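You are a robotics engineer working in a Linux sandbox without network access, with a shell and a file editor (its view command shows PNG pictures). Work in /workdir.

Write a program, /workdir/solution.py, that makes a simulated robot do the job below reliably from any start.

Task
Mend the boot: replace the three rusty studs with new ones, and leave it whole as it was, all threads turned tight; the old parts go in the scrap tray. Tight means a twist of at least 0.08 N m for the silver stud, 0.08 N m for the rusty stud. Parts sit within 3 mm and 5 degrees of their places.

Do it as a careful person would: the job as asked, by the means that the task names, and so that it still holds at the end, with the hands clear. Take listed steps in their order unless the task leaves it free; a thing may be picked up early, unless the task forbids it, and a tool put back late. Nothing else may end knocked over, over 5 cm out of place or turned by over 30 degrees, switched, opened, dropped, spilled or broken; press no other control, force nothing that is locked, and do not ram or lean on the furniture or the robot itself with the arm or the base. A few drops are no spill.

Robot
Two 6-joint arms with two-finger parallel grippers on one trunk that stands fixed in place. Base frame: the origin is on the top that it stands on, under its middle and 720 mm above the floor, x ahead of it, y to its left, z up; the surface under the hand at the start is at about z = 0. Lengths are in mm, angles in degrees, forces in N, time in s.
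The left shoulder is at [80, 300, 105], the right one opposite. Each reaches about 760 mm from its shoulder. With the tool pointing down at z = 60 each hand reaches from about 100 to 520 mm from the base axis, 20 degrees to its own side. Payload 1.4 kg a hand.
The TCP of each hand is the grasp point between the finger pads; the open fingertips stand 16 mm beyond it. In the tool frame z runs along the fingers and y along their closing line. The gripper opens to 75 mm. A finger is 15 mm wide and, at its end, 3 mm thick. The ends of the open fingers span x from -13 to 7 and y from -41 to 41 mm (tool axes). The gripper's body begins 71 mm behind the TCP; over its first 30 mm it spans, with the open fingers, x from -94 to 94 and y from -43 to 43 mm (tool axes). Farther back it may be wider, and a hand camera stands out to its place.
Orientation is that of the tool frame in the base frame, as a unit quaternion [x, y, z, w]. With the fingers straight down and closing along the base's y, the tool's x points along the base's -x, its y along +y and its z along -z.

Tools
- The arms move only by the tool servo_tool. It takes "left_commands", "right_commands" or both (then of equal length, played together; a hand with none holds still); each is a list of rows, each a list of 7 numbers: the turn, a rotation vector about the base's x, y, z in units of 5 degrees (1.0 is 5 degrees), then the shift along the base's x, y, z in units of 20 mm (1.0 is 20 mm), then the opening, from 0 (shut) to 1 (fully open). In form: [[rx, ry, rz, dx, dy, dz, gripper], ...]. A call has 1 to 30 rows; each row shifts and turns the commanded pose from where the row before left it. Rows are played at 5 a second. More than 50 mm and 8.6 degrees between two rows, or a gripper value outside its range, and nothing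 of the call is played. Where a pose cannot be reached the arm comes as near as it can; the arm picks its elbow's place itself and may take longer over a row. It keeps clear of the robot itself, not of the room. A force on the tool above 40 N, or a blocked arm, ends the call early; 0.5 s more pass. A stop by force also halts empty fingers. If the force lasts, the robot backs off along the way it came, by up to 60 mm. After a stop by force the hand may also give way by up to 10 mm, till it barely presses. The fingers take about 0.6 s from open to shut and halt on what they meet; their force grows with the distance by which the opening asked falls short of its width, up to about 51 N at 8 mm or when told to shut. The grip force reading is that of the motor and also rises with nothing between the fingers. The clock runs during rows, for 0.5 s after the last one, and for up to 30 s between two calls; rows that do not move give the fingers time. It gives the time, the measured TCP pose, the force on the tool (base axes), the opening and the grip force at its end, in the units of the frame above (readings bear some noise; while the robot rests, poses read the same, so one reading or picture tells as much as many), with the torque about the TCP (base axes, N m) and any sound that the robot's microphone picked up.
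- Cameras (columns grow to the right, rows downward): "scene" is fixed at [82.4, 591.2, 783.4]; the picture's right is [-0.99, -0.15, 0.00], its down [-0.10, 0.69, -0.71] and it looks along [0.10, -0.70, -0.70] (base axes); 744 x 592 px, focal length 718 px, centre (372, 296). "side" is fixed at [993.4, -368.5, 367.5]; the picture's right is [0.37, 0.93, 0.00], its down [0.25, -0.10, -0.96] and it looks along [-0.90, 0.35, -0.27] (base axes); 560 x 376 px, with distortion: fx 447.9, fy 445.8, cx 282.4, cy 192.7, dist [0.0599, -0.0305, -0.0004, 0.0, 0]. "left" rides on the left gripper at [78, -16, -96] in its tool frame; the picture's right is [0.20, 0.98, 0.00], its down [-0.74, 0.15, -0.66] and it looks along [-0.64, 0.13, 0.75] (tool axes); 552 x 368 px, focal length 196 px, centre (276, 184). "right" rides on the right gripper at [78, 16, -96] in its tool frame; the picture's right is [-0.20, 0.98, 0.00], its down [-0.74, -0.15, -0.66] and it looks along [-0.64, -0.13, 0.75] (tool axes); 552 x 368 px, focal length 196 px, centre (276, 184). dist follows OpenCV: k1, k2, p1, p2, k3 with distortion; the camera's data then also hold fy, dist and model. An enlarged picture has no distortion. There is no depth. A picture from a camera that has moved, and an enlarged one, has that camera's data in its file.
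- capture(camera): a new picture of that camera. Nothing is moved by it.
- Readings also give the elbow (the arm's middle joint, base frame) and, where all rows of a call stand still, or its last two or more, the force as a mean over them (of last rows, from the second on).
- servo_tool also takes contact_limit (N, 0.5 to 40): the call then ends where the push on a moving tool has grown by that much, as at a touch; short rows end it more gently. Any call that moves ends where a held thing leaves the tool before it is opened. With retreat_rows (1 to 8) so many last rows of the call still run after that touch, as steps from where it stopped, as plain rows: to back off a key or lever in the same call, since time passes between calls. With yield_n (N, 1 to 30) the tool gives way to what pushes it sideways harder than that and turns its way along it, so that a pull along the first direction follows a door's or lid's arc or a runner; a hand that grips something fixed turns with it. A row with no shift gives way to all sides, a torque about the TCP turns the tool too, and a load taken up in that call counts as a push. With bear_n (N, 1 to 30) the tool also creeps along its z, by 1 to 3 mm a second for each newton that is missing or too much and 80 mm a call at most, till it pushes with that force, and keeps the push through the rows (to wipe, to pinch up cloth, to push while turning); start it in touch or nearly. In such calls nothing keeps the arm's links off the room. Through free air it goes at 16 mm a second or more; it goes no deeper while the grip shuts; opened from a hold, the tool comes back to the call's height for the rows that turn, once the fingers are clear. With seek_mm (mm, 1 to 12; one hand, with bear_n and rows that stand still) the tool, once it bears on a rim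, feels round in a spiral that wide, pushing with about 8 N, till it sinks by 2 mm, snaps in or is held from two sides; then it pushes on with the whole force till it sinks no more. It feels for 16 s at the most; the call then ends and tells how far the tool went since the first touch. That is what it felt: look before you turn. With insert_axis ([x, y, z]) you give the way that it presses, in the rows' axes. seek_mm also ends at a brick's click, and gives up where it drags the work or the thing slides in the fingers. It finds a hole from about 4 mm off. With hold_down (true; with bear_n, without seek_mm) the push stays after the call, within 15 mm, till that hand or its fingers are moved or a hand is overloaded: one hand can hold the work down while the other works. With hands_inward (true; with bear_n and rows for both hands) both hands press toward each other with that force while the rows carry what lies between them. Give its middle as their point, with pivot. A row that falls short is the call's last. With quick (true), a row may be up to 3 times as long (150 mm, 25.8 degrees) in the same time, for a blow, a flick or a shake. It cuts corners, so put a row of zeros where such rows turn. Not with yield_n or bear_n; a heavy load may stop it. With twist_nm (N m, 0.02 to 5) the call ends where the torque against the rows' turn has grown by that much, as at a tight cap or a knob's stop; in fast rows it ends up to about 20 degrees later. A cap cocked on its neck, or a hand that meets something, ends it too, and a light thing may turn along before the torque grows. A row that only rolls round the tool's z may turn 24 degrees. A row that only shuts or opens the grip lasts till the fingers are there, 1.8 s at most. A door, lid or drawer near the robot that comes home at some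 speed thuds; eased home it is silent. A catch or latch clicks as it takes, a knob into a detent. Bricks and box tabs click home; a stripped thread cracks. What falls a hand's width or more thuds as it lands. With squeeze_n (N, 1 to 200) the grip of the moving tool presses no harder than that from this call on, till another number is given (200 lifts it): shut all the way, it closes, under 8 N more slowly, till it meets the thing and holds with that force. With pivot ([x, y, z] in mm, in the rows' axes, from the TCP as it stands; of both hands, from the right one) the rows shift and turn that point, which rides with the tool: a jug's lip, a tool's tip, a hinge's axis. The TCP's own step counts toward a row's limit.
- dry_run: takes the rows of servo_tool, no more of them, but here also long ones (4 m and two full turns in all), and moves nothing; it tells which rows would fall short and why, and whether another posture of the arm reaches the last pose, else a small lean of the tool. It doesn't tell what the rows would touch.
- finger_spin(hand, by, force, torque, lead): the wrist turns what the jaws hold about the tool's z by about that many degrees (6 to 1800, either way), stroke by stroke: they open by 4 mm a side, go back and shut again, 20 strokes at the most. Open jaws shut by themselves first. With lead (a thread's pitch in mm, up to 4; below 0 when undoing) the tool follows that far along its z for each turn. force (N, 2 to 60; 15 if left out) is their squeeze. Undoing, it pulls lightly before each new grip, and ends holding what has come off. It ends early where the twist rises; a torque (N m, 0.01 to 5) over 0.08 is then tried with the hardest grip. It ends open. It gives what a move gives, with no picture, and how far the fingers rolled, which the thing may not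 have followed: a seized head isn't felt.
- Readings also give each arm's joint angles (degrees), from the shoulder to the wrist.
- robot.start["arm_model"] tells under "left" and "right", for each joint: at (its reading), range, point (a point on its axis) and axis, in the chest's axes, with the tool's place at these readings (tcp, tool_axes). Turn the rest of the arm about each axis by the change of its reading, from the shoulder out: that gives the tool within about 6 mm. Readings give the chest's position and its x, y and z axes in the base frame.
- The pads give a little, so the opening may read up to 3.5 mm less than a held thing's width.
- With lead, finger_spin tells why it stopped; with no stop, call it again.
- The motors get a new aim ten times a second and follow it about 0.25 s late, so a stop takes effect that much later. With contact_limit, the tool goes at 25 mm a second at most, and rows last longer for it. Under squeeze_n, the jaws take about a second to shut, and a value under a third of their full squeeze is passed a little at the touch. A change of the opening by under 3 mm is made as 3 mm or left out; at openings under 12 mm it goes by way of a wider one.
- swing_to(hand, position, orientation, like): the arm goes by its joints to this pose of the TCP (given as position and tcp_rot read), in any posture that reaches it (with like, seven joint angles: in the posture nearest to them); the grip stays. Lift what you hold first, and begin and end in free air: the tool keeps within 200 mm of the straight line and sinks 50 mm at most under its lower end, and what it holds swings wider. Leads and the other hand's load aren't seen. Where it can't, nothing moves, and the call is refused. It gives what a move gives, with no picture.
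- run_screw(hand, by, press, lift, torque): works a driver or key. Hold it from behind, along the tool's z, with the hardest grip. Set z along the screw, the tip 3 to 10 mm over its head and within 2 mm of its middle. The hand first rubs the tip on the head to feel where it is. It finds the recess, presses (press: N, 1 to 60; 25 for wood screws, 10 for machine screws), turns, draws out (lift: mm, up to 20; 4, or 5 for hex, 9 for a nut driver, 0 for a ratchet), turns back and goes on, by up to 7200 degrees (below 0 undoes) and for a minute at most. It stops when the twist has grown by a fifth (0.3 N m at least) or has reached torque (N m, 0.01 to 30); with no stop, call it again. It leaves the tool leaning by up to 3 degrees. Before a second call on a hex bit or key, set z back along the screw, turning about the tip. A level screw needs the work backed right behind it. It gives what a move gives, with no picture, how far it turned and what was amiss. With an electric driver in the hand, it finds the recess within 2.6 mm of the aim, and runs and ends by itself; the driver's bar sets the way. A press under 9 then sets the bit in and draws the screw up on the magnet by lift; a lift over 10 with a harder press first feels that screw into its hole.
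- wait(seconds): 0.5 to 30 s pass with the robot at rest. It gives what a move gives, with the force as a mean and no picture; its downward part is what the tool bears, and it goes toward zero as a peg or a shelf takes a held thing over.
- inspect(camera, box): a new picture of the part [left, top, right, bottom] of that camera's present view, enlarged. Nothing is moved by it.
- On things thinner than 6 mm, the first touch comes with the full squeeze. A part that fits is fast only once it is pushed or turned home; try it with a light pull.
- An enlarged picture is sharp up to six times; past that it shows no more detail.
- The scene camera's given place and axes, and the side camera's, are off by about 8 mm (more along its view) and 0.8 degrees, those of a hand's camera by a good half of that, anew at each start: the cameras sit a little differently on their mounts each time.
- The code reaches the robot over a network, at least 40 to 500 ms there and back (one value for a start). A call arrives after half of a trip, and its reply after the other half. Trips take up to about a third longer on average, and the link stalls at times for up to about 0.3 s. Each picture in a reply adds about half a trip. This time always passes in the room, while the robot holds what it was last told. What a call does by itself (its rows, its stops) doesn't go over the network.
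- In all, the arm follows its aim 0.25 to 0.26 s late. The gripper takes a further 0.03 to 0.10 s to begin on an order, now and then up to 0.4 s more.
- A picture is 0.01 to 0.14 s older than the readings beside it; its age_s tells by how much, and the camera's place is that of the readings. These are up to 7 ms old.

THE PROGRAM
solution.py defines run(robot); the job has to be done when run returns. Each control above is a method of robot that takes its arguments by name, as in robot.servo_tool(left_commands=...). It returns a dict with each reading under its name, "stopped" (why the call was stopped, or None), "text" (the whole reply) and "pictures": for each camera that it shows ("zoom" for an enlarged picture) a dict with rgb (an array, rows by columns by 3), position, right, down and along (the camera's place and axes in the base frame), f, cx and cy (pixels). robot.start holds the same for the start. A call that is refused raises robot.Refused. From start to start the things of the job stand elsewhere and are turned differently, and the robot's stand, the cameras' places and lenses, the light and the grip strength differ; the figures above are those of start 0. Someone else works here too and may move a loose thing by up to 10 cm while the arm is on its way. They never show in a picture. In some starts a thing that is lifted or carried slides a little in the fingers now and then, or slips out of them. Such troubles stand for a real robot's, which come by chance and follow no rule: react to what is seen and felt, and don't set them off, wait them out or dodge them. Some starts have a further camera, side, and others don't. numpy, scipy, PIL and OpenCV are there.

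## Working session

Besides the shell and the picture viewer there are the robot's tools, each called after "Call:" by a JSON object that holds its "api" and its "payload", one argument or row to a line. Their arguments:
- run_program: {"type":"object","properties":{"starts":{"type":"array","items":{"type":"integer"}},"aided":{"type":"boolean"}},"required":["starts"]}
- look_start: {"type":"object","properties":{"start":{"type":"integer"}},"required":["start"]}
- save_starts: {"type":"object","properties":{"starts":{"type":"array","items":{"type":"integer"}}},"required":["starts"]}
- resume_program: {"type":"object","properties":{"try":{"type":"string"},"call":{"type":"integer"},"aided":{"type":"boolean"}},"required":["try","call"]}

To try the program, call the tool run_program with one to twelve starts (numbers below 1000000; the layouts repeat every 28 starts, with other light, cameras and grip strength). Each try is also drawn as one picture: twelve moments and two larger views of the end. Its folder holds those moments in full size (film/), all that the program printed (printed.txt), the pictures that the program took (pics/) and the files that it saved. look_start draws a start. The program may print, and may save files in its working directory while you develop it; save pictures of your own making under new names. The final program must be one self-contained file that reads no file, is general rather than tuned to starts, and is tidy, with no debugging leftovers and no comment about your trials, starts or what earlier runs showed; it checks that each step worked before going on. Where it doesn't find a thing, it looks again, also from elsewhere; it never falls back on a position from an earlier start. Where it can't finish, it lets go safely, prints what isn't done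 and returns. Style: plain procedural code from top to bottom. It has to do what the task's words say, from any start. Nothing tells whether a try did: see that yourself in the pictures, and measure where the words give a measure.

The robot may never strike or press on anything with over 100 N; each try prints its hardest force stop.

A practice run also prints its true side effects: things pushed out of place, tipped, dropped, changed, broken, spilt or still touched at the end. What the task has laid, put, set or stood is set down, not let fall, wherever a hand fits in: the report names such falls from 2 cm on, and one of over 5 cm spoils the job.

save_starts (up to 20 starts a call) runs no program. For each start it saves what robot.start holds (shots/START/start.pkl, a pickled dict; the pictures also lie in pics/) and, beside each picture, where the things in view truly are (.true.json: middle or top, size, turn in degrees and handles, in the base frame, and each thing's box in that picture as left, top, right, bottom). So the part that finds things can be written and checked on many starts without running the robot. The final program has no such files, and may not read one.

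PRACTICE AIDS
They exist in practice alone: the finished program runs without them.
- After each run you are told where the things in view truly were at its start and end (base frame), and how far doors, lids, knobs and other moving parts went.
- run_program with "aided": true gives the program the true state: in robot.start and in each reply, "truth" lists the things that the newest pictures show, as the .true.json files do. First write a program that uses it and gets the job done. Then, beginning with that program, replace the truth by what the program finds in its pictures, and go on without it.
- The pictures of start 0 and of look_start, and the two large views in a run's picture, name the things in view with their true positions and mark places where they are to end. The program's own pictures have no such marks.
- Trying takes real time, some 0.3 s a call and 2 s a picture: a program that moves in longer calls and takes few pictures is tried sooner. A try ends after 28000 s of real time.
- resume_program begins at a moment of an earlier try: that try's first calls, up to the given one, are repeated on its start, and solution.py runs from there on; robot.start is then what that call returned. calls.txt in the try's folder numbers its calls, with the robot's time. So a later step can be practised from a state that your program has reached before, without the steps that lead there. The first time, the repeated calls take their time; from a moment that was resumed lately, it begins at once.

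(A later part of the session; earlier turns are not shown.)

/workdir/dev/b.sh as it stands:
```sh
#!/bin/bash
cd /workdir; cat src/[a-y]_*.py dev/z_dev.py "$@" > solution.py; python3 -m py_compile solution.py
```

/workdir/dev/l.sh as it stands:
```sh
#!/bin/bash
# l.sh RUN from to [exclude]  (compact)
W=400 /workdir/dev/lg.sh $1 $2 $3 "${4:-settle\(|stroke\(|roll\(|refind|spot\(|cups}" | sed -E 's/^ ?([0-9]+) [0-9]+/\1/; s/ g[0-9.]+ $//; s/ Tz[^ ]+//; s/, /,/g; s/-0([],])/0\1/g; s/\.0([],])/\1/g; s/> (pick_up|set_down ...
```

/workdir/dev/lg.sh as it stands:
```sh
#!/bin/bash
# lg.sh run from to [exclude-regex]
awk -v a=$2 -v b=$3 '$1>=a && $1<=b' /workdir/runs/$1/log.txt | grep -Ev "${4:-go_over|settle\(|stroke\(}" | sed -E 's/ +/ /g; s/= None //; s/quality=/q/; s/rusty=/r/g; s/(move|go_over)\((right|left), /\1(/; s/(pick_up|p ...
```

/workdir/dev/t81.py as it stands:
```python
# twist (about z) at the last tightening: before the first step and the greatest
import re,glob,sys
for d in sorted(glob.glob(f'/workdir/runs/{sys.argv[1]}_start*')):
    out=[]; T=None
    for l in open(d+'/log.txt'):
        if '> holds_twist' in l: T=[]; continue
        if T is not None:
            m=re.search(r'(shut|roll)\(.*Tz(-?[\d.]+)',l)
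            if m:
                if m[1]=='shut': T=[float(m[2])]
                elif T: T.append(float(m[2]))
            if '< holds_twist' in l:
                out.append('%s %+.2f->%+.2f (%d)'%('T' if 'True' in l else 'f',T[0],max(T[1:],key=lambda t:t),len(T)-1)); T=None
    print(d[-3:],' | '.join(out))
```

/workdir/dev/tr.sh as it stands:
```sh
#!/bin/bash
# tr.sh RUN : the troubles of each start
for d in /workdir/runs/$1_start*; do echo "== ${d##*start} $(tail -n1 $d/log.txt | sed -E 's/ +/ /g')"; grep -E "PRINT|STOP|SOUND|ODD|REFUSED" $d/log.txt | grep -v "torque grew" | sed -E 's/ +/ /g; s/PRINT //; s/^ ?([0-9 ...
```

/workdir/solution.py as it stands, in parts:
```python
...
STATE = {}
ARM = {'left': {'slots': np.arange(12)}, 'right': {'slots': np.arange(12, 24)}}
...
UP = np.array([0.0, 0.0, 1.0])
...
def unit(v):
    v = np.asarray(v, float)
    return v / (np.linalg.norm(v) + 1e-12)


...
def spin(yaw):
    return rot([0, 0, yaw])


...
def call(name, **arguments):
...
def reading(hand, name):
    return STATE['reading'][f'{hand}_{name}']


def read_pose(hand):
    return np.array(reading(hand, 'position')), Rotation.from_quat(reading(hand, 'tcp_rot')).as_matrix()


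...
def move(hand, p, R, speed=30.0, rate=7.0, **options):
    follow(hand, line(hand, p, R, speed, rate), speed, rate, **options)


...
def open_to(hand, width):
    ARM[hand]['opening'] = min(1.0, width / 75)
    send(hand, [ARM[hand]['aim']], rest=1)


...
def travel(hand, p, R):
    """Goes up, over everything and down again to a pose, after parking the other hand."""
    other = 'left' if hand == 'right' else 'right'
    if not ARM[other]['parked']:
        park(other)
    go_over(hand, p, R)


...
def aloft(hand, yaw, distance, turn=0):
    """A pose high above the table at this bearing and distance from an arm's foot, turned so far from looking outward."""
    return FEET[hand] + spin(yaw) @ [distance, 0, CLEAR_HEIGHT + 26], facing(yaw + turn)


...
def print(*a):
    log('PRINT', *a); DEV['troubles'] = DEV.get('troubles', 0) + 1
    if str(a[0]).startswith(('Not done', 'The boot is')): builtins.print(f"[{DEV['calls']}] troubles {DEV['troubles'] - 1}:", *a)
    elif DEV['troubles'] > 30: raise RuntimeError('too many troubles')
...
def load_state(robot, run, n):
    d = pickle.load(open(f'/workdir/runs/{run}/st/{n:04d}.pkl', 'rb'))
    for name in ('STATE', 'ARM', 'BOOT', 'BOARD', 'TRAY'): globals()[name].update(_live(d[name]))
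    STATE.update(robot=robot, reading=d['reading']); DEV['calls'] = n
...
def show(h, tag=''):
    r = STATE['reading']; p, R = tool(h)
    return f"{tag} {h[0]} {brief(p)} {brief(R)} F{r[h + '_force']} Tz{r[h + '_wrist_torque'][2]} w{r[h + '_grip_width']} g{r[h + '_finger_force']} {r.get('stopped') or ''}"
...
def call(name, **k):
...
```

Call:
{"api": "run_program", "payload": {
  "starts": [514,523,542,551,570,579,504,505,506,507,508,509]
}}

```text
start 514: the program ran to its end; ended at 1669 s after 1189 calls; force stops 0; side effects: none; picture: runs/045_start514/film.png
truly, at the start (base frame, mm): football boot middle [194.0, 32.0, 57.0], turned -69.0 degrees; silver stud middle [190.0, -395.0, 9.0], turned -66.0 degrees; silver stud middle [179.0, 132.0, 120.0], turned -69.0 degrees; silver stud middle [175.0, -2.0, 120.0], turned -69.0 degrees; silver stud middle [213.0, -152.0, 17.0], turned -88.0 degrees; silver stud middle [310.0, -107.0, 9.0], turned -2.0 degrees; silver stud middle [247.0, -35.0, 120.0], turned -69.0 degrees; rusty stud middle [139.0, 116.0, 120.0], turned -69.0 degrees; rusty stud middle [231.0, 20.0, 120.0], turned -69.0 degrees; rusty stud middle [199.0, -53.0, 120.0], turned -69.0 degrees; scrap tray top [327.0, -253.0, 12.0], turned -95.0 degrees; black right sandal middle [366.0, 360.0, 40.0], turned 136.0 degrees; scrap tray middle [327.0, -253.0, 19.0], turned -95.0 degrees; pale blue toothbrush middle [365.0, 191.0, 7.0], turned 95.0 degrees; black sandal sole middle [503.0, -286.0, 15.0], turned -91.0 degrees; stud board middle [288.0, -250.0, 9.0], turned -95.0 degrees
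truly, at the end (base frame, mm): football boot middle [194.0, 32.0, 57.0], turned -69.0 degrees; silver stud middle [231.0, 20.0, 120.0], turned 162.0 degrees; silver stud middle [180.0, 132.0, 120.0], turned -69.0 degrees; silver stud middle [175.0, -1.0, 120.0], turned -69.0 degrees; silver stud middle [199.0, -53.0, 120.0], turned -166.0 degrees; silver stud middle [140.0, 117.0, 120.0], turned 35.0 degrees; silver stud middle [247.0, -35.0, 120.0], turned -69.0 degrees; rusty stud middle [313.0, -267.0, 21.0], turned 0.0 degrees; rusty stud middle [318.0, -206.0, 21.0], turned 32.0 degrees; rusty stud middle [345.0, -232.0, 21.0], turned 59.0 degrees; scrap tray top [328.0, -253.0, 12.0], turned -95.0 degrees; scrap tray middle [328.0, -253.0, 19.0], turned -95.0 degrees; stud board middle [288.0, -250.0, 9.0], turned -95.0 degrees; cream brush cup middle [260.0, -470.0, 48.0], turned -90.0 degrees; black right sandal middle [366.0, 360.0, 40.0], turned 136.0 degrees; sponge middle [400.0, -510.0, 16.0]
truly, parts that move: steel pump dish slides from 0 (shut) to 6 (open) mm: -0 at the start, -0 to -0 on the way, -0 at the end
[1189] troubles 1: The boot is mended.

start 523: the program ran to its end; ended at 1437 s after 1229 calls; force stops 0; side effects: none; picture: runs/045_start523/film.png
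truly, at the start (base frame, mm): football boot middle [131.0, 11.0, 57.0], turned -96.0 degrees; silver stud middle [239.0, -259.0, 17.0], turned -174.0 degrees; silver stud middle [162.0, 107.0, 120.0], turned -96.0 degrees; silver stud middle [99.0, -11.0, 120.0], turned -96.0 degrees; silver stud middle [314.0, -169.0, 9.0], turned 53.0 degrees; silver stud middle [269.0, -155.0, 9.0], turned -65.0 degrees; silver stud middle [149.0, -73.0, 120.0], turned -96.0 degrees; rusty stud middle [120.0, 111.0, 120.0], turned -96.0 degrees; rusty stud middle [159.0, -17.0, 120.0], turned -96.0 degrees; rusty stud middle [97.0, -68.0, 120.0], turned -96.0 degrees; scrap tray top [318.0, -326.0, 12.0], turned -91.0 degrees; black right sandal middle [366.0, 310.0, 40.0], turned 136.0 degrees; scrap tray middle [318.0, -326.0, 19.0], turned -91.0 degrees; stud board middle [278.0, -326.0, 9.0], turned -91.0 degrees; black sandal sole middle [529.0, -332.0, 15.0], turned -99.0 degrees; steel pump dish middle [580.0, 292.0, 95.0], slid to -0.0 (shut 0.0, open 6.0)
truly, at the end (base frame, mm): football boot middle [129.0, 11.0, 57.0], turned -97.0 degrees; silver stud middle [94.0, -67.0, 120.0], turned -79.0 degrees; silver stud middle [162.0, 107.0, 120.0], turned -96.0 degrees; silver stud middle [97.0, -10.0, 120.0], turned -96.0 degrees; silver stud middle [119.0, 112.0, 120.0], turned -150.0 degrees; silver stud middle [156.0, -17.0, 120.0], turned -103.0 degrees; silver stud middle [146.0, -73.0, 120.0], turned -97.0 degrees; rusty stud middle [282.0, -308.0, 21.0], turned 58.0 degrees; rusty stud middle [305.0, -315.0, 21.0], turned -26.0 degrees; rusty stud middle [321.0, -371.0, 21.0], turned -1.0 degrees; scrap tray top [317.0, -326.0, 12.0], turned -90.0 degrees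; stud board middle [278.0, -326.0, 9.0], turned -91.0 degrees; scrap tray middle [317.0, -326.0, 19.0], turned -90.0 degrees; black right sandal middle [366.0, 310.0, 40.0], turned 136.0 degrees; cream brush cup middle [260.0, -520.0, 48.0], turned -90.0 degrees; sponge middle [400.0, -560.0, 16.0]
truly, parts that move: steel pump dish slides from 0 (shut) to 6 (open) mm: -0 at the start, -0 to -0 on the way, -0 at the end
[1229] troubles 0: The boot is mended.

start 542: the program ran to its end; ended at 1811 s after 1066 calls; force stops 1, the hardest at 44 N; side effects: none; picture: runs/045_start542/film.png
truly, at the start (base frame, mm): football boot middle [194.0, 32.0, 57.0], turned -69.0 degrees; silver stud middle [190.0, -395.0, 9.0], turned -66.0 degrees; silver stud middle [179.0, 132.0, 120.0], turned -69.0 degrees; silver stud middle [175.0, -2.0, 120.0], turned -69.0 degrees; silver stud middle [213.0, -152.0, 17.0], turned -88.0 degrees; silver stud middle [310.0, -107.0, 9.0], turned -2.0 degrees; silver stud middle [247.0, -35.0, 120.0], turned -69.0 degrees; rusty stud middle [139.0, 116.0, 120.0], turned -69.0 degrees; rusty stud middle [231.0, 20.0, 120.0], turned -69.0 degrees; rusty stud middle [199.0, -53.0, 120.0], turned -69.0 degrees; scrap tray top [327.0, -253.0, 12.0], turned -95.0 degrees; black right sandal middle [366.0, 360.0, 40.0], turned 136.0 degrees; scrap tray middle [327.0, -253.0, 19.0], turned -95.0 degrees; pale blue toothbrush middle [365.0, 191.0, 7.0], turned 95.0 degrees; black sandal sole middle [503.0, -286.0, 15.0], turned -91.0 degrees; stud board middle [288.0, -250.0, 9.0], turned -95.0 degrees
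truly, at the end (base frame, mm): football boot middle [195.0, 32.0, 57.0], turned -69.0 degrees; silver stud middle [231.0, 20.0, 120.0], turned -109.0 degrees; silver stud middle [180.0, 132.0, 120.0], turned -69.0 degrees; silver stud middle [175.0, -1.0, 120.0], turned -69.0 degrees; silver stud middle [199.0, -53.0, 120.0], turned -103.0 degrees; silver stud middle [140.0, 117.0, 120.0], turned -58.0 degrees; silver stud middle [248.0, -35.0, 120.0], turned -69.0 degrees; rusty stud middle [334.0, -252.0, 24.0], turned 9.0 degrees; rusty stud middle [311.0, -291.0, 24.0], turned 130.0 degrees; rusty stud middle [297.0, -213.0, 21.0], turned 22.0 degrees; scrap tray top [328.0, -254.0, 12.0], turned -95.0 degrees; scrap tray middle [328.0, -254.0, 19.0], turned -95.0 degrees; stud board middle [289.0, -250.0, 9.0], turned -95.0 degrees; cream brush cup middle [260.0, -470.0, 48.0], turned -90.0 degrees; black right sandal middle [366.0, 360.0, 40.0], turned 136.0 degrees; sponge middle [400.0, -510.0, 16.0]
truly, parts that move: steel pump dish slides from 0 (shut) to 6 (open) mm: -0 at the start, -0 to -0 on the way, -0 at the end
[1066] troubles 1: The boot is mended.

start 551: the program ran to its end; ended at 1673 s after 1232 calls; force stops 0; side effects: none; picture: runs/045_start551/film.png
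truly, at the start (base frame, mm): football boot middle [131.0, 11.0, 57.0], turned -96.0 degrees; silver stud middle [239.0, -259.0, 17.0], turned -174.0 degrees; silver stud middle [162.0, 107.0, 120.0], turned -96.0 degrees; silver stud middle [99.0, -11.0, 120.0], turned -96.0 degrees; silver stud middle [314.0, -169.0, 9.0], turned 53.0 degrees; silver stud middle [269.0, -155.0, 9.0], turned -65.0 degrees; silver stud middle [149.0, -73.0, 120.0], turned -96.0 degrees; rusty stud middle [120.0, 111.0, 120.0], turned -96.0 degrees; rusty stud middle [159.0, -17.0, 120.0], turned -96.0 degrees; rusty stud middle [97.0, -68.0, 120.0], turned -96.0 degrees; scrap tray top [318.0, -326.0, 12.0], turned -91.0 degrees; black right sandal middle [366.0, 310.0, 40.0], turned 136.0 degrees; scrap tray middle [318.0, -326.0, 19.0], turned -91.0 degrees; stud board middle [278.0, -326.0, 9.0], turned -91.0 degrees; black sandal sole middle [529.0, -332.0, 15.0], turned -99.0 degrees; steel pump dish middle [580.0, 292.0, 95.0], slid to -0.0 (shut 0.0, open 6.0)
truly, at the end (base frame, mm): football boot middle [131.0, 11.0, 57.0], turned -96.0 degrees; silver stud middle [97.0, -68.0, 120.0], turned -78.0 degrees; silver stud middle [162.0, 107.0, 120.0], turned -96.0 degrees; silver stud middle [99.0, -11.0, 120.0], turned -96.0 degrees; silver stud middle [120.0, 111.0, 120.0], turned 169.0 degrees; silver stud middle [159.0, -16.0, 120.0], turned -166.0 degrees; silver stud middle [149.0, -73.0, 120.0], turned -96.0 degrees; rusty stud middle [314.0, -338.0, 21.0], turned -79.0 degrees; rusty stud middle [306.0, -286.0, 24.0], turned 115.0 degrees; rusty stud middle [352.0, -375.0, 21.0], turned 64.0 degrees; scrap tray top [318.0, -326.0, 12.0], turned -91.0 degrees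; stud board middle [278.0, -326.0, 9.0], turned -91.0 degrees; scrap tray middle [318.0, -326.0, 19.0], turned -91.0 degrees; black right sandal middle [366.0, 310.0, 40.0], turned 136.0 degrees; cream brush cup middle [260.0, -520.0, 48.0], turned -90.0 degrees; cotton swab middle [518.0, 439.0, 27.0], turned -74.0 degrees
truly, parts that move: steel pump dish slides from 0 (shut) to 6 (open) mm: -0 at the start, -0 to -0 on the way, -0 at the end
[1232] troubles 1: The boot is mended.

start 570: the program ran to its end; ended at 1469 s after 1018 calls; force stops 0; side effects: none; picture: runs/045_start570/film.png
truly, at the start (base frame, mm): football boot middle [194.0, 32.0, 57.0], turned -69.0 degrees; silver stud middle [190.0, -395.0, 9.0], turned -66.0 degrees; silver stud middle [179.0, 132.0, 120.0], turned -69.0 degrees; silver stud middle [175.0, -2.0, 120.0], turned -69.0 degrees; silver stud middle [213.0, -152.0, 17.0], turned -88.0 degrees; silver stud middle [310.0, -107.0, 9.0], turned -2.0 degrees; silver stud middle [247.0, -35.0, 120.0], turned -69.0 degrees; rusty stud middle [139.0, 116.0, 120.0], turned -69.0 degrees; rusty stud middle [231.0, 20.0, 120.0], turned -69.0 degrees; rusty stud middle [199.0, -53.0, 120.0], turned -69.0 degrees; scrap tray top [327.0, -253.0, 12.0], turned -95.0 degrees; black right sandal middle [366.0, 360.0, 40.0], turned 136.0 degrees; scrap tray middle [327.0, -253.0, 19.0], turned -95.0 degrees; pale blue toothbrush middle [365.0, 191.0, 7.0], turned 95.0 degrees; black sandal sole middle [503.0, -286.0, 15.0], turned -91.0 degrees; stud board middle [288.0, -250.0, 9.0], turned -95.0 degrees
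truly, at the end (base frame, mm): football boot middle [194.0, 31.0, 57.0], turned -70.0 degrees; silver stud middle [231.0, 18.0, 120.0], turned -120.0 degrees; silver stud middle [181.0, 131.0, 120.0], turned -70.0 degrees; silver stud middle [174.0, -3.0, 120.0], turned -70.0 degrees; silver stud middle [198.0, -55.0, 120.0], turned -155.0 degrees; silver stud middle [140.0, 116.0, 120.0], turned -28.0 degrees; silver stud middle [246.0, -37.0, 120.0], turned -70.0 degrees; rusty stud middle [302.0, -256.0, 24.0], turned 70.0 degrees; rusty stud middle [320.0, -214.0, 21.0], turned 43.0 degrees; rusty stud middle [332.0, -269.0, 21.0], turned 72.0 degrees; scrap tray top [328.0, -253.0, 12.0], turned -95.0 degrees; scrap tray middle [328.0, -253.0, 19.0], turned -95.0 degrees; stud board middle [288.0, -250.0, 9.0], turned -95.0 degrees; cream brush cup middle [260.0, -470.0, 48.0], turned -90.0 degrees; black right sandal middle [366.0, 360.0, 40.0], turned 136.0 degrees; sponge middle [400.0, -510.0, 16.0]
truly, parts that move: steel pump dish slides from 0 (shut) to 6 (open) mm: -0 at the start, -0 to -0 on the way, -0 at the end
[1018] troubles 0: The boot is mended.

start 579: the program ran to its end; ended at 1402 s after 1255 calls; force stops 0; side effects: none; picture: runs/045_start579/film.png
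truly, at the start (base frame, mm): football boot middle [131.0, 11.0, 57.0], turned -96.0 degrees; silver stud middle [239.0, -259.0, 17.0], turned -174.0 degrees; silver stud middle [162.0, 107.0, 120.0], turned -96.0 degrees; silver stud middle [99.0, -11.0, 120.0], turned -96.0 degrees; silver stud middle [314.0, -169.0, 9.0], turned 53.0 degrees; silver stud middle [269.0, -155.0, 9.0], turned -65.0 degrees; silver stud middle [149.0, -73.0, 120.0], turned -96.0 degrees; rusty stud middle [120.0, 111.0, 120.0], turned -96.0 degrees; rusty stud middle [159.0, -17.0, 120.0], turned -96.0 degrees; rusty stud middle [97.0, -68.0, 120.0], turned -96.0 degrees; scrap tray top [318.0, -326.0, 12.0], turned -91.0 degrees; black right sandal middle [366.0, 310.0, 40.0], turned 136.0 degrees; scrap tray middle [318.0, -326.0, 19.0], turned -91.0 degrees; stud board middle [278.0, -326.0, 9.0], turned -91.0 degrees; black sandal sole middle [529.0, -332.0, 15.0], turned -99.0 degrees; steel pump dish middle [580.0, 292.0, 95.0], slid to -0.0 (shut 0.0, open 6.0)
truly, at the end (base frame, mm): football boot middle [131.0, 10.0, 57.0], turned -96.0 degrees; silver stud middle [97.0, -69.0, 120.0], turned 20.0 degrees; silver stud middle [163.0, 106.0, 120.0], turned -96.0 degrees; silver stud middle [99.0, -12.0, 120.0], turned -96.0 degrees; silver stud middle [120.0, 110.0, 120.0], turned 165.0 degrees; silver stud middle [159.0, -18.0, 120.0], turned -136.0 degrees; silver stud middle [149.0, -74.0, 120.0], turned -96.0 degrees; rusty stud middle [313.0, -338.0, 21.0], turned 96.0 degrees; rusty stud middle [303.0, -287.0, 24.0], turned 114.0 degrees; rusty stud middle [340.0, -367.0, 24.0], turned 113.0 degrees; scrap tray top [318.0, -326.0, 12.0], turned -91.0 degrees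; stud board middle [278.0, -326.0, 9.0], turned -91.0 degrees; scrap tray middle [318.0, -326.0, 19.0], turned -91.0 degrees; black right sandal middle [366.0, 310.0, 40.0], turned 136.0 degrees; cream brush cup middle [260.0, -520.0, 48.0], turned -90.0 degrees; sponge middle [400.0, -560.0, 16.0]
truly, parts that move: steel pump dish slides from 0 (shut) to 6 (open) mm: -0 at the start, -0 to -0 on the way, -0 at the end
[1255] troubles 1: The boot is mended.

start 504: the program ran to its end; ended at 1356 s after 932 calls; force stops 0; side effects: none; picture: runs/045_start504/film.png
truly, at the start (base frame, mm): football boot middle [147.0, 11.0, 57.0], turned -83.0 degrees; silver stud middle [266.0, -432.0, 9.0], turned 24.0 degrees; silver stud middle [157.0, 112.0, 120.0], turned -83.0 degrees; silver stud middle [120.0, -17.0, 120.0], turned -83.0 degrees; silver stud middle [200.0, -413.0, 9.0], turned -180.0 degrees; silver stud middle [264.0, -169.0, 9.0], turned 124.0 degrees; silver stud middle [183.0, -66.0, 120.0], turned -83.0 degrees; rusty stud middle [114.0, 106.0, 120.0], turned -83.0 degrees; rusty stud middle [180.0, -9.0, 120.0], turned -83.0 degrees; rusty stud middle [131.0, -73.0, 120.0], turned -83.0 degrees; scrap tray top [375.0, -305.0, 12.0], turned -90.0 degrees; black right sandal middle [416.0, 310.0, 40.0], turned 136.0 degrees; scrap tray middle [375.0, -305.0, 19.0], turned -90.0 degrees; stud board middle [335.0, -305.0, 9.0], turned -90.0 degrees; pale blue toothbrush middle [415.0, 141.0, 7.0], turned 95.0 degrees; steel pump dish middle [630.0, 292.0, 95.0], slid to -0.0 (shut 0.0, open 6.0)
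truly, at the end (base frame, mm): football boot middle [147.0, 12.0, 57.0], turned -83.0 degrees; silver stud middle [180.0, -9.0, 120.0], turned 144.0 degrees; silver stud middle [157.0, 112.0, 120.0], turned -83.0 degrees; silver stud middle [120.0, -16.0, 120.0], turned -83.0 degrees; silver stud middle [131.0, -72.0, 120.0], turned -113.0 degrees; silver stud middle [114.0, 107.0, 120.0], turned -156.0 degrees; silver stud middle [183.0, -66.0, 120.0], turned -83.0 degrees; rusty stud middle [374.0, -303.0, 21.0], turned -93.0 degrees; rusty stud middle [361.0, -344.0, 24.0], turned 120.0 degrees; rusty stud middle [385.0, -272.0, 21.0], turned 63.0 degrees; scrap tray top [375.0, -305.0, 12.0], turned -90.0 degrees; stud board middle [335.0, -305.0, 9.0], turned -90.0 degrees; scrap tray middle [375.0, -305.0, 19.0], turned -90.0 degrees; cream brush cup middle [310.0, -520.0, 48.0], turned -90.0 degrees; black right sandal middle [416.0, 310.0, 40.0], turned 136.0 degrees; sponge middle [450.0, -560.0, 16.0]
truly, parts that move: steel pump dish slides from 0 (shut) to 6 (open) mm: -0 at the start, -0 to -0 on the way, -0 at the end
[932] troubles 0: The boot is mended.

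start 505: the program ran to its end; ended at 1457 s after 1138 calls; force stops 0; side effects: none; picture: runs/045_start505/film.png
truly, at the start (base frame, mm): football boot middle [153.0, -22.0, 57.0], turned -106.0 degrees; silver stud middle [209.0, -384.0, 9.0], turned -96.0 degrees; silver stud middle [201.0, 66.0, 120.0], turned -106.0 degrees; silver stud middle [117.0, -38.0, 120.0], turned -106.0 degrees; silver stud middle [320.0, -212.0, 9.0], turned -115.0 degrees; silver stud middle [249.0, -484.0, 9.0], turned -106.0 degrees; silver stud middle [156.0, -108.0, 120.0], turned -106.0 degrees; rusty stud middle [159.0, 78.0, 120.0], turned -106.0 degrees; rusty stud middle [175.0, -54.0, 120.0], turned -106.0 degrees; rusty stud middle [106.0, -94.0, 120.0], turned -106.0 degrees; scrap tray top [368.0, -349.0, 12.0], turned 49.0 degrees; black right sandal middle [416.0, 260.0, 40.0], turned 136.0 degrees; scrap tray middle [368.0, -349.0, 19.0], turned 49.0 degrees; stud board middle [332.0, -368.0, 9.0], turned -87.0 degrees; cotton swab middle [568.0, 389.0, 27.0], turned -74.0 degrees; cotton swab middle [570.0, 394.0, 23.0], turned -98.0 degrees
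truly, at the end (base frame, mm): football boot middle [153.0, -22.0, 57.0], turned -106.0 degrees; silver stud middle [175.0, -54.0, 120.0], turned -94.0 degrees; silver stud middle [201.0, 67.0, 120.0], turned -106.0 degrees; silver stud middle [117.0, -37.0, 120.0], turned -106.0 degrees; silver stud middle [159.0, 79.0, 120.0], turned -57.0 degrees; silver stud middle [105.0, -93.0, 120.0], turned -157.0 degrees; silver stud middle [155.0, -107.0, 120.0], turned -106.0 degrees; rusty stud middle [359.0, -357.0, 21.0], turned 90.0 degrees; rusty stud middle [379.0, -303.0, 21.0], turned -132.0 degrees; rusty stud middle [396.0, -322.0, 21.0], turned 69.0 degrees; scrap tray top [369.0, -349.0, 12.0], turned 49.0 degrees; stud board middle [333.0, -369.0, 9.0], turned -86.0 degrees; scrap tray middle [369.0, -349.0, 19.0], turned 49.0 degrees; black right sandal middle [416.0, 260.0, 40.0], turned 136.0 degrees; cream brush cup middle [310.0, -570.0, 48.0], turned -90.0 degrees; clear swab tub middle [585.0, 392.0, 35.0], turned -90.0 degrees
[1138] troubles 0: The boot is mended.

start 506: the program ran to its end; ended at 1605 s after 1069 calls; force stops 0; side effects: none; picture: runs/045_start506/film.png
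truly, at the start (base frame, mm): football boot middle [199.0, 50.0, 57.0], turned -98.0 degrees; silver stud middle [302.0, -332.0, 17.0], turned -89.0 degrees; silver stud middle [234.0, 144.0, 120.0], turned -98.0 degrees; silver stud middle [165.0, 30.0, 120.0], turned -98.0 degrees; silver stud middle [244.0, -159.0, 10.0], turned -19.0 degrees; silver stud middle [215.0, -288.0, 9.0], turned -132.0 degrees; silver stud middle [212.0, -35.0, 120.0], turned -98.0 degrees; rusty stud middle [192.0, 150.0, 120.0], turned -98.0 degrees; rusty stud middle [225.0, 21.0, 120.0], turned -98.0 degrees; rusty stud middle [161.0, -27.0, 120.0], turned -98.0 degrees; scrap tray top [387.0, -178.0, 12.0], turned 40.0 degrees; black right sandal middle [416.0, 360.0, 40.0], turned 136.0 degrees; pale blue toothbrush middle [415.0, 191.0, 7.0], turned 95.0 degrees; stud board middle [334.0, -263.0, 9.0], turned -87.0 degrees; scrap tray middle [387.0, -178.0, 19.0], turned 40.0 degrees; cream brush cup middle [310.0, -470.0, 48.0], turned -90.0 degrees
truly, at the end (base frame, mm): football boot middle [199.0, 50.0, 57.0], turned -98.0 degrees; silver stud middle [162.0, -27.0, 120.0], turned -131.0 degrees; silver stud middle [235.0, 144.0, 120.0], turned -98.0 degrees; silver stud middle [166.0, 30.0, 120.0], turned -98.0 degrees; silver stud middle [225.0, 21.0, 120.0], turned -15.0 degrees; silver stud middle [192.0, 150.0, 120.0], turned -61.0 degrees; silver stud middle [213.0, -35.0, 120.0], turned -98.0 degrees; rusty stud middle [395.0, -194.0, 21.0], turned -123.0 degrees; rusty stud middle [388.0, -149.0, 21.0], turned 81.0 degrees; rusty stud middle [354.0, -186.0, 24.0], turned 41.0 degrees; scrap tray top [390.0, -176.0, 12.0], turned 40.0 degrees; stud board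 middle [334.0, -263.0, 9.0], turned -87.0 degrees; cream brush cup middle [310.0, -470.0, 48.0], turned -90.0 degrees; black right sandal middle [416.0, 360.0, 40.0], turned 136.0 degrees; scrap tray middle [390.0, -176.0, 19.0], turned 40.0 degrees; sponge middle [450.0, -510.0, 16.0]
[1069] troubles 0: The boot is mended.

start 507: the program ran to its end; ended at 1770 s after 1332 calls; force stops 0; side effects: none; picture: runs/045_start507/film.png
truly, at the start (base frame, mm): football boot middle [196.0, 57.0, 57.0], turned -86.0 degrees; silver stud middle [232.0, -287.0, 9.0], turned 91.0 degrees; silver stud middle [212.0, 157.0, 120.0], turned -86.0 degrees; silver stud middle [168.0, 31.0, 120.0], turned -86.0 degrees; silver stud middle [228.0, -115.0, 9.0], turned -60.0 degrees; silver stud middle [340.0, -369.0, 9.0], turned 179.0 degrees; silver stud middle [227.0, -22.0, 120.0], turned -86.0 degrees; rusty stud middle [169.0, 154.0, 120.0], turned -86.0 degrees; rusty stud middle [228.0, 35.0, 120.0], turned -86.0 degrees; rusty stud middle [175.0, -26.0, 120.0], turned -86.0 degrees; scrap tray top [430.0, -236.0, 12.0], turned -88.0 degrees; black right sandal middle [416.0, 360.0, 40.0], turned 136.0 degrees; scrap tray middle [430.0, -236.0, 19.0], turned -88.0 degrees; stud board middle [390.0, -237.0, 9.0], turned -88.0 degrees; pale blue toothbrush middle [415.0, 191.0, 7.0], turned 95.0 degrees; cream brush cup middle [310.0, -470.0, 48.0], turned -90.0 degrees
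truly, at the end (base frame, mm): football boot middle [196.0, 57.0, 57.0], turned -87.0 degrees; silver stud middle [169.0, 154.0, 120.0], turned -74.0 degrees; silver stud middle [212.0, 157.0, 120.0], turned -86.0 degrees; silver stud middle [168.0, 31.0, 120.0], turned -86.0 degrees; silver stud middle [175.0, -26.0, 120.0], turned -15.0 degrees; silver stud middle [228.0, 35.0, 120.0], turned -54.0 degrees; silver stud middle [227.0, -22.0, 120.0], turned -86.0 degrees; rusty stud middle [419.0, -249.0, 21.0], turned -117.0 degrees; rusty stud middle [432.0, -202.0, 21.0], turned 158.0 degrees; rusty stud middle [450.0, -281.0, 24.0], turned 69.0 degrees; scrap tray top [430.0, -236.0, 12.0], turned -88.0 degrees; cream brush cup middle [310.0, -470.0, 48.0], turned -90.0 degrees; stud board middle [390.0, -237.0, 9.0], turned -88.0 degrees; black right sandal middle [416.0, 360.0, 40.0], turned 136.0 degrees; scrap tray middle [430.0, -236.0, 19.0], turned -88.0 degrees; sponge middle [450.0, -510.0, 16.0]
[1332] troubles 1: The boot is mended.

start 508: the program ran to its end; ended at 1304 s after 952 calls; force stops 0; side effects: none; picture: runs/045_start508/film.png
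truly, at the start (base frame, mm): football boot middle [188.0, 31.0, 57.0], turned -63.0 degrees; silver stud middle [235.0, -336.0, 17.0], turned 59.0 degrees; silver stud middle [163.0, 128.0, 120.0], turned -63.0 degrees; silver stud middle [172.0, -5.0, 120.0], turned -63.0 degrees; silver stud middle [208.0, -259.0, 9.0], turned 93.0 degrees; silver stud middle [310.0, -398.0, 9.0], turned 15.0 degrees; silver stud middle [248.0, -30.0, 120.0], turned -63.0 degrees; rusty stud middle [125.0, 109.0, 120.0], turned -63.0 degrees; rusty stud middle [226.0, 22.0, 120.0], turned -63.0 degrees; rusty stud middle [201.0, -54.0, 120.0], turned -63.0 degrees; scrap tray top [383.0, -226.0, 12.0], turned 19.0 degrees; black right sandal middle [416.0, 360.0, 40.0], turned 136.0 degrees; scrap tray middle [383.0, -226.0, 19.0], turned 19.0 degrees; stud board middle [335.0, -255.0, 9.0], turned -90.0 degrees; pale blue toothbrush middle [415.0, 191.0, 7.0], turned 95.0 degrees; black sandal sole middle [569.0, -288.0, 15.0], turned -89.0 degrees
truly, at the end (base frame, mm): football boot middle [188.0, 30.0, 57.0], turned -64.0 degrees; silver stud middle [200.0, -55.0, 120.0], turned -142.0 degrees; silver stud middle [164.0, 128.0, 120.0], turned -64.0 degrees; silver stud middle [172.0, -5.0, 120.0], turned -64.0 degrees; silver stud middle [225.0, 21.0, 120.0], turned -42.0 degrees; silver stud middle [125.0, 109.0, 120.0], turned 17.0 degrees; silver stud middle [247.0, -32.0, 120.0], turned -64.0 degrees; rusty stud middle [354.0, -243.0, 22.0], turned 25.0 degrees; rusty stud middle [382.0, -207.0, 24.0], turned 73.0 degrees; rusty stud middle [419.0, -232.0, 21.0], turned 107.0 degrees; scrap tray top [383.0, -226.0, 12.0], turned 20.0 degrees; cream brush cup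 middle [310.0, -470.0, 48.0], turned -90.0 degrees; stud board middle [335.0, -255.0, 9.0], turned -90.0 degrees; scrap tray middle [383.0, -226.0, 19.0], turned 20.0 degrees; black right sandal middle [416.0, 360.0, 40.0], turned 136.0 degrees; sponge middle [450.0, -510.0, 16.0]
truly, parts that move: steel pump dish slides from 0 (shut) to 6 (open) mm: -0 at the start, -0 to -0 on the way, -0 at the end
[952] troubles 0: The boot is mended.

start 509: the program ran to its end; ended at 1423 s after 1057 calls; force stops 0; side effects: none; picture: runs/045_start509/film.png
truly, at the start (base frame, mm): football boot middle [149.0, 56.0, 57.0], turned -75.0 degrees; silver stud middle [346.0, -349.0, 17.0], turned 37.0 degrees; silver stud middle [143.0, 157.0, 120.0], turned -75.0 degrees; silver stud middle [126.0, 24.0, 120.0], turned -75.0 degrees; silver stud middle [204.0, -345.0, 9.0], turned 59.0 degrees; silver stud middle [229.0, -139.0, 9.0], turned 2.0 degrees; silver stud middle [195.0, -16.0, 120.0], turned -75.0 degrees; rusty stud middle [102.0, 145.0, 120.0], turned -75.0 degrees; rusty stud middle [184.0, 40.0, 120.0], turned -75.0 degrees; rusty stud middle [145.0, -30.0, 120.0], turned -75.0 degrees; scrap tray top [431.0, -185.0, 12.0], turned 117.0 degrees; black right sandal middle [416.0, 360.0, 40.0], turned 136.0 degrees; stud board middle [398.0, -254.0, 9.0], turned -86.0 degrees; pale blue toothbrush middle [415.0, 191.0, 7.0], turned 95.0 degrees; scrap tray middle [431.0, -185.0, 19.0], turned 117.0 degrees; cream brush cup middle [310.0, -470.0, 48.0], turned -90.0 degrees
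truly, at the end (base frame, mm): football boot middle [149.0, 56.0, 57.0], turned -75.0 degrees; silver stud middle [145.0, -30.0, 120.0], turned -121.0 degrees; silver stud middle [144.0, 157.0, 120.0], turned -75.0 degrees; silver stud middle [126.0, 24.0, 120.0], turned -75.0 degrees; silver stud middle [184.0, 40.0, 120.0], turned -134.0 degrees; silver stud middle [103.0, 146.0, 120.0], turned 146.0 degrees; silver stud middle [195.0, -16.0, 120.0], turned -75.0 degrees; rusty stud middle [429.0, -201.0, 21.0], turned -111.0 degrees; rusty stud middle [399.0, -162.0, 24.0], turned 97.0 degrees; rusty stud middle [432.0, -169.0, 21.0], turned 92.0 degrees; scrap tray top [431.0, -185.0, 12.0], turned 117.0 degrees; cream brush cup middle [310.0, -470.0, 48.0], turned -90.0 degrees; stud board middle [398.0, -254.0, 9.0], turned -86.0 degrees; black right sandal middle [416.0, 360.0, 40.0], turned 136.0 degrees; scrap tray middle [431.0, -185.0, 19.0], turned 117.0 degrees; sponge middle [450.0, -510.0, 16.0]
truly, parts that move: steel pump dish slides from 0 (shut) to 6 (open) mm: -0 at the start, -0 to -0 on the way, -0 at the end
[1057] troubles 0: The boot is mended.
```

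```bash
cd /workdir; W=170 dev/tr.sh 045; python dev/t81.py 045; for d in runs/045_start*; do echo -n "$(basename $d) $(grep -c '> lay_down' $d/log.txt); "; done
```

```text
== 504  932 1356 END real 1821 cpu 64
932 The boot is mended.
== 505 1138 1457 END real 2034 cpu 83
1138 The boot is mended.
== 506 1069 1605 END real 2161 cpu 84
1069 The boot is mended.
== 507 1332 1770 END real 2325 cpu 93
1054 put_in: a stud is not where it was seen
1332 The boot is mended.
== 508  952 1304 END real 1806 cpu 75
952 The boot is mended.
== 509 1057 1423 END real 1938 cpu 70
1057 The boot is mended.
== 514 1189 1669 END real 2278 cpu 103
451 put_in: no grip on a stud could be settled on
1189 The boot is mended.
== 523 1229 1437 END real 2083 cpu 79
1229 The boot is mended.
== 542 1066 1810 END real 2370 cpu 79
853 STOP stopped in row 5 (right hand): the force on the tool passed its limit at 44 N (the readings are from after the stop) (hand on the robot's body); the c
853 put_in: stopped in row 5 (right hand): the force on the tool passed its limit at 44 N (the readings are from after the stop) (hand on the robot's body); the commanded
1066 The boot is mended.
== 551 1232 1673 END real 2281 cpu 89
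632 put_in: a stud is not where it was seen
1232 The boot is mended.
== 570 1018 1469 END real 2052 cpu 85
1018 The boot is mended.
== 579 1255 1402 END real 2011 cpu 88
919 STOP stopped in row 3 (right hand): the held thing left the tool; the commanded pose is now the measured one
919 put_in: stopped in row 3 (right hand): the held thing left the tool; the commanded pose is now the measured one
1255 The boot is mended.
504 T -0.01->+0.28 (5) | T -0.01->+0.23 (2) | T +0.03->+0.29 (4)
505 T -0.03->+0.26 (4) | T -0.06->+0.21 (4) | T -0.01->+0.24 (3)
506 T +0.00->+0.34 (5) | T +0.01->+0.32 (3) | T -0.04->+0.31 (3)
507 T +0.03->+0.31 (5) | T +0.00->+0.22 (5) | T +0.01->+0.22 (6)
508 T +0.00->+0.30 (6) | T -0.02->+0.35 (6) | T +0.00->+0.26 (5)
509 T +0.00->+0.26 (6) | T +0.06->+0.26 (5) | T +0.00->+0.24 (6)
514 T +0.01->+0.29 (3) | T +0.01->+0.26 (3) | T +0.06->+0.27 (3)
523 T -0.03->+0.23 (4) | T +0.01->+0.25 (6) | T +0.06->+0.24 (5)
542 T +0.00->+0.23 (5) | T -0.02->+0.20 (3) | T +0.11->+0.26 (2)
551 T +0.05->+0.25 (3) | T +0.01->+0.24 (4) | T -0.01->+0.27 (5)
570 T +0.01->+0.31 (4) | T -0.01->+0.29 (5) | T +0.08->+0.30 (3)
579 T +0.02->+0.32 (4) | T +0.00->+0.33 (4) | T -0.04->+0.26 (5)
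045_start504 3; 045_start505 4; 045_start506 4; 045_start507 4; 045_start508 3; 045_start509 2; 045_start514 7; 045_start523 5; 045_start542 5; 045_start551 6; 045_start570 4; 045_start579 6; 
```

```bash
cd /workdir && W=260 dev/l.sh 045_start542 815 862 "stroke\(|roll\(|refind|cups"; sed -n 850,858p runs/045_start542/calls.txt | cut -c1-300; ls runs/045_start542/pk | tail -120 | head -60 | tr '\n' ' '
```

```text
849 plan_laying(list12,list9) = ([154,-471.7,16.9],<y-192 z[0.48,-0.1,-0.87]>) cpu2
850 go_over([154,-471.7,51.9],<y-192 z[0.48,-0.1,-0.87]>) -> r [152.7,-470.5,52.2] <y-193 z[0.48,-0.1,-0.87]> F[-1.3,-1,0.7] w18.5
850 > set_down
851 move([154,-471.7,24.9],<y-192 z[0.48,-0.1,-0.87]>) -> r [154.4,-470.7,35.2] <y-193 z[0.48,-0.09,-0.87]> F[-4.6,2.2,19] w18.5
852 move([154,-471.7,19.9],<y-192 z[0.48,-0.1,-0.87]>) -> r [153.4,-468.6,32.8] <y-193 z[0.48,-0.07,-0.87]> F[-6,1.6,35.5] w18.5
853 STOP stopped in row 5 (right hand): the force on the tool passed its limit at 44 N (the readings are from after the stop) (hand on the robot's body); the c
853 PRINT put_in: stopped in row 5 (right hand): the force on the tool passed its limit at 44 N (the readings are from after the stop) (hand on the robot's body); the commanded pose is now the measured one
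853 > put_in(4)
853 plan_standing(4) 
853 > lay_down()
854 go_over([197.9,-324.3,181],<y-10 z[0,0,-1]>) -> r [201.3,-324.6,170.1] <y-9 z[0.02,0,-1]> F[0.1,-0.2,-1.3] w18.5
855 spot(board,pic) = True [266.9,-254.5,8] 
855 spot(scrap tray,pic) = True [315,-257.8,30] 
856 measure_held() = pic ([0.9,-0.1,11],<y1 z[-0.83,0.01,-0.56]>) world ([200.6,-324.6,159],<y-10 z[0.81,-0.12,0.58]>) 
850 1479.3 s servo_tool
851 1481.0 s servo_tool
852 1482.9 s servo_tool
853 1485.2 s servo_tool
854 1490.7 s servo_tool
855 1491.2 s capture
856 1493.2 s inspect
857 1494.7 s dry_run
858 1495.2 s dry_run
0421.pkl 0424.pkl 0425.pkl 0429.pkl 0436.pkl 0443.pkl 0449.pkl 0455.pkl 0461.pkl 0466.pkl 0471.pkl 0476.pkl 0481.pkl 0486.pkl 0491.pkl 0496.pkl 0506.pkl 0507.pkl 0510.pkl 0511.pkl 0514.pkl 0515.pkl 0522.pkl 0526.pkl 0535.pkl 0537.pkl 0538.pkl 0571.pkl 0575.pkl 0578.pkl 0586.pkl 0592.pkl 0593.pkl 0598.pkl 0599.pkl 0601.pkl 0602.pkl 0604.pkl 0605.pkl 0614.pkl 0615.pkl 0620.pkl 0623.pkl 0624.pkl 0628.pkl 0634.pkl 0641.pkl 0647.pkl 0653.pkl 0658.pkl 0663.pkl 0668.pkl 0673.pkl 0678.pkl 0684.pkl 0689.pkl 0695.pkl 0704.pkl 0705.pkl 0707.pkl 
```

```bash
cd /workdir && grep -h "STOP" runs/0[2-4]*/log.txt | grep -i "force" | sed -E 's/^ *[0-9]+ +[0-9]+ +//' | cut -c1-170 | sort | uniq -c; grep -l "hand on the robot" runs/*/log.txt runs/*/printed.txt; grep -h "force on the tool" runs/039*/printed.txt | cut -c1-220
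```

```text
      1 STOP stopped in row 1 (right hand): the force on the tool passed its limit at 40 N (the readings are from after the stop); the commanded pose is now the me
      1 STOP stopped in row 5 (right hand): the force on the tool passed its limit at 44 N (the readings are from after the stop) (hand on the robot's body); the c
      1 STOP stopped in row 7 (right hand): the force on the tool passed its limit at 63 N (the readings are from after the stop); the commanded pose is now the me
runs/045_start542/log.txt
put_in: stopped in row 4 (right hand): the force on the tool passed its limit at 40 N (the readings are from after the stop); the commanded pose is now the measured one
put_in: stopped in row 1 (right hand): the force on the tool passed its limit at 40 N (the readings are from after the stop); the commanded pose is now the measured one
```

```bash
cd /workdir && ls runs/045_start542/st | tr '\n' ' '; W=260 dev/l.sh 045_start542 770 850 "stroke\(|roll\(|refind|cups|settle|move\(" | tail -30; ls runs/045_start542/pics | head -5
```

```text
0000.pkl 0018.pkl 0104.pkl 0120.pkl 0133.pkl 0135.pkl 0221.pkl 0234.pkl 0236.pkl 0305.pkl 0318.pkl 0320.pkl 0326.pkl 0337.pkl 0375.pkl 0395.pkl 0418.pkl 0507.pkl 0517.pkl 0535.pkl 0571.pkl 0589.pkl 0617.pkl 0705.pkl 0715.pkl 0730.pkl 0784.pkl 0805.pkl 0853.pkl 0904.pkl 0928.pkl 0986.pkl 1062.pkl 1064.pkl 1066.pkl 774 plan_laying(list12,([344.2,-65.4,13],[173.2,-626.4,13],[38.2,-540.9,13],[269.2,-627.9,13],[227.2,-551.4,13],[477.7,-257.4,13],[171.7,-552.9,13],[273.7,-510.9,13])) = ([203.2,-189.8,39.2],<y-92 z[-0.3,0.37,-0.88]>) cpu2
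775 go_over([203.2,-189.8,74.2],<y-92 z[-0.3,0.37,-0.88]>) -> r [204.6,-189.6,77.5] <y-92 z[-0.3,0.37,-0.88]> F[0.5,-1.8,0.6] w23.0
775 > set_down
783 < set_down = ([202.1,-181.4,32],<y-202 z[-0.93,0.36,0.07]>) 
784 lying_stud = {p=[203.1,-180.5,28.1] R=<y-203 z[-0.92,0.38,-0.02]> q0.49 high=1.57 rFalse} 
784 < lay_down = {p=[203.1,-180.5,28.1] R=<y-203 z[-0.92,0.38,-0.02]> rFalse q0.49 high=1.57 drift=[0,0,1.6]} 
784 > pick_up
787 plan_grip = ([195.4,-177.3,37.6],<y-203 z[0.55,-0.23,-0.8]>,31.00) 
789 go_over([195.4,-177.3,77.6],<y-203 z[0.55,-0.23,-0.8]>) -> r [194.6,-177.2,76.7] <y-203 z[0.54,-0.23,-0.81]> F[-0.4,-1.1,1.7] w31.0
790 lying_stud = {p=[208.6,-183.8,27.1] R=<y-203 z[-0.92,0.38,-0.01]> q0.60 high=0.56 rFalse} 
793 plan_grip = ([201,-180.6,36.6],<y-203 z[0.55,-0.23,-0.8]>,31.00) 
795 lying_stud = {p=[208.4,-184.1,27.4] R=<y-202 z[-0.92,0.38,0]> q0.52 high=0.91 rFalse} 
798 plan_grip = ([200.8,-181,36.9],<y-202 z[0.55,-0.23,-0.8]>,31.00) 
803 shut(right,25) = 18.50 -> r [200.7,-182.6,35.1] <y-203 z[0.56,-0.23,-0.8]> F[0,0.8,1] w18.5
805 measure_held() = pic ([2,0.2,9],<y0 z[-0.84,0.01,-0.55]>) world ([207.6,-185.1,52.1],<y-202 z[-0.93,0.37,-0.06]>) 
805 plan_standing(4) 
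805 > lay_down()
807 reset right [0.5,-0.3,-0.4,0.5,-0.1,1.7] -> [-0.1,0.1,-0.1,0.2,-0.1,0] moved [0.4,-0.1,-0.5] 
807 go_over([197.9,-324.3,181],<y-10 z[0,0,-1]>) -> r [199.6,-326.6,179.9] <y-9 z[0.04,0,-1]> F[0.7,-0.3,-0.2] w18.5
808 spot(board,pic) = True [268.3,-254.8,8] 
808 spot(scrap tray,pic) = True [316.7,-258.7,30] 
809 measure_held() = pic ([1.8,0.2,9.4],<y0 z[-0.84,0.01,-0.54]>) world ([198.2,-326.1,170.5],<y-10 z[0.81,-0.13,0.57]>) 
849 plan_laying(list12,list9) = ([154,-471.7,16.9],<y-192 z[0.48,-0.1,-0.87]>) cpu2
850 go_over([154,-471.7,51.9],<y-192 z[0.48,-0.1,-0.87]>) -> r [152.7,-470.5,52.2] <y-193 z[0.48,-0.1,-0.87]> F[-1.3,-1,0.7] w18.5
850 > set_down
000_left.json
000_left.png
000_right.json
000_right.png
000_scene.json
```

```bash
cd /workdir && cat > dev/e25.py <<'EOF'


def main(robot):
    load_state(robot, '045_start542', 805); STATE['reading'] = robot.start; STATE['failed'] = []
    for hand in ARM: ARM[hand].update(aim=read_pose(hand), opening=1.0, parked=False, sag=np.zeros(6))
    travel('right', *aloft('right', -10, 140)); open_to('right', 18.5)
    z = unit([0.48, -0.1, -0.87]); y = spin(-102)[:, 0]; y = unit(y - z * (y @ z)); R = np.c_[np.cross(y, z), y, z]
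    p = np.array([154, -471.7, 0])
    travel('right', p + 52 * UP, R)
    for h in (44, 40, 37, 34, 31):
        move('right', p + h * UP, R, speed=3, free=False)
        builtins.print(h, show('right'), reading('right', 'joint angles'), reading('right', 'position'))
        if reading('right', 'force')[2] > 8: break
    r = call('capture', camera='scene'); pic = r['pictures']['scene']
    d = p + [-60, 0, 80] - np.array(pic['position']); u = [pic['cx'] + pic['f'] * (d @ pic['right']) / (d @ pic['along']), pic['cy'] + pic['f'] * (d @ pic['down']) / (d @ pic['along'])]
    call('inspect', camera='scene', box=[int(max(0, u[0] - 110)), int(max(0, u[1] - 90)), int(u[0] + 110), int(u[1] + 90)])
    try: call('capture', camera='side')
    except Trouble: pass
    call('capture', camera='right')
    move('right', p + 60 * UP, R)
EOF
dev/b.sh dev/e25.py
```

```text
(no output)
```

Call:
{"api": "run_program", "payload": {
  "starts": [542],
  "aided": true
}}

```text
start 542: the program ran to its end; ended at 26 s after 14 calls; force stops 0; side effects: none; picture: runs/046_start542/film.png
truly, at the start (base frame, mm): football boot middle [194.0, 32.0, 57.0], turned -69.0 degrees; silver stud middle [190.0, -395.0, 9.0], turned -66.0 degrees; silver stud middle [179.0, 132.0, 120.0], turned -69.0 degrees; silver stud middle [175.0, -2.0, 120.0], turned -69.0 degrees; silver stud middle [213.0, -152.0, 17.0], turned -88.0 degrees; silver stud middle [310.0, -107.0, 9.0], turned -2.0 degrees; silver stud middle [247.0, -35.0, 120.0], turned -69.0 degrees; rusty stud middle [139.0, 116.0, 120.0], turned -69.0 degrees; rusty stud middle [231.0, 20.0, 120.0], turned -69.0 degrees; rusty stud middle [199.0, -53.0, 120.0], turned -69.0 degrees; scrap tray top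 [327.0, -253.0, 12.0], turned -95.0 degrees; black right sandal middle [366.0, 360.0, 40.0], turned 136.0 degrees; scrap tray middle [327.0, -253.0, 19.0], turned -95.0 degrees; pale blue toothbrush middle [365.0, 191.0, 7.0], turned 95.0 degrees; black sandal sole middle [503.0, -286.0, 15.0], turned -91.0 degrees; stud board middle [288.0, -250.0, 9.0], turned -95.0 degrees
truly, at the end (base frame, mm): football boot middle [194.0, 32.0, 57.0], turned -69.0 degrees; silver stud middle [190.0, -395.0, 9.0], turned -66.0 degrees; silver stud middle [179.0, 132.0, 120.0], turned -69.0 degrees; silver stud middle [175.0, -2.0, 120.0], turned -69.0 degrees; silver stud middle [213.0, -152.0, 17.0], turned -88.0 degrees; silver stud middle [310.0, -107.0, 9.0], turned -2.0 degrees; silver stud middle [247.0, -35.0, 120.0], turned -69.0 degrees; rusty stud middle [139.0, 116.0, 120.0], turned -69.0 degrees; rusty stud middle [231.0, 20.0, 120.0], turned -69.0 degrees; rusty stud middle [199.0, -53.0, 120.0], turned -69.0 degrees; scrap tray top [327.0, -253.0, 12.0], turned -95.0 degrees; cream brush cup middle [260.0, -470.0, 48.0], turned -90.0 degrees; steel dish for used swabs middle [250.0, -600.0, 9.0], turned -2.0 degrees; black right sandal middle [366.0, 360.0, 40.0], turned 136.0 degrees; sponge middle [400.0, -510.0, 16.0]; stud board middle [288.0, -250.0, 9.0], turned -95.0 degrees
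44  r [154.3,-471.8,43.7] <y-192 z[0.48,-0.1,-0.87]> F[0.1, -0.4, 0.9] Tz0.01 w18.2 g0.0  [-97.8, -24.9, 0.0, 150.6, 45.4, 60.9, 97.2] [153.8, -493.7, 55.6]
40  r [153.7,-472.2,38.8] <y-192 z[0.48,-0.09,-0.87]> F[0.4, 0.8, 1.3] Tz-0.01 w18.2 g0.0  [-97.6, -23.9, 0.0, 151.0, 44.1, 61.3, 97.2] [153.3, -494.4, 50.6]
37  r [154.1,-472.3,37.1] <y-192 z[0.48,-0.11,-0.87]> F[-0.5, -1.5, 0.6] Tz0.01 w18.2 g0.0  [-97.8, -24.3, 0.0, 151.9, 43.0, 60.9, 97.1] [153.6, -494.4, 49.2]
34  r [153.7,-472.0,33.9] <y-192 z[0.48,-0.1,-0.87]> F[-0.4, -0.1, 0.0] Tz0.03 w18.2 g0.1  [-97.7, -23.4, 0.0, 152.1, 42.3, 61.1, 97.1] [153.2, -494.4, 45.7]
31  r [154.5,-471.8,32.1] <y-192 z[0.49,-0.1,-0.87]> F[-0.5, -1.0, 0.3] Tz0.0 w18.2 g0.0  [-97.8, -23.0, 0.0, 152.6, 41.5, 60.7, 96.8] [153.9, -494.2, 43.8]
```

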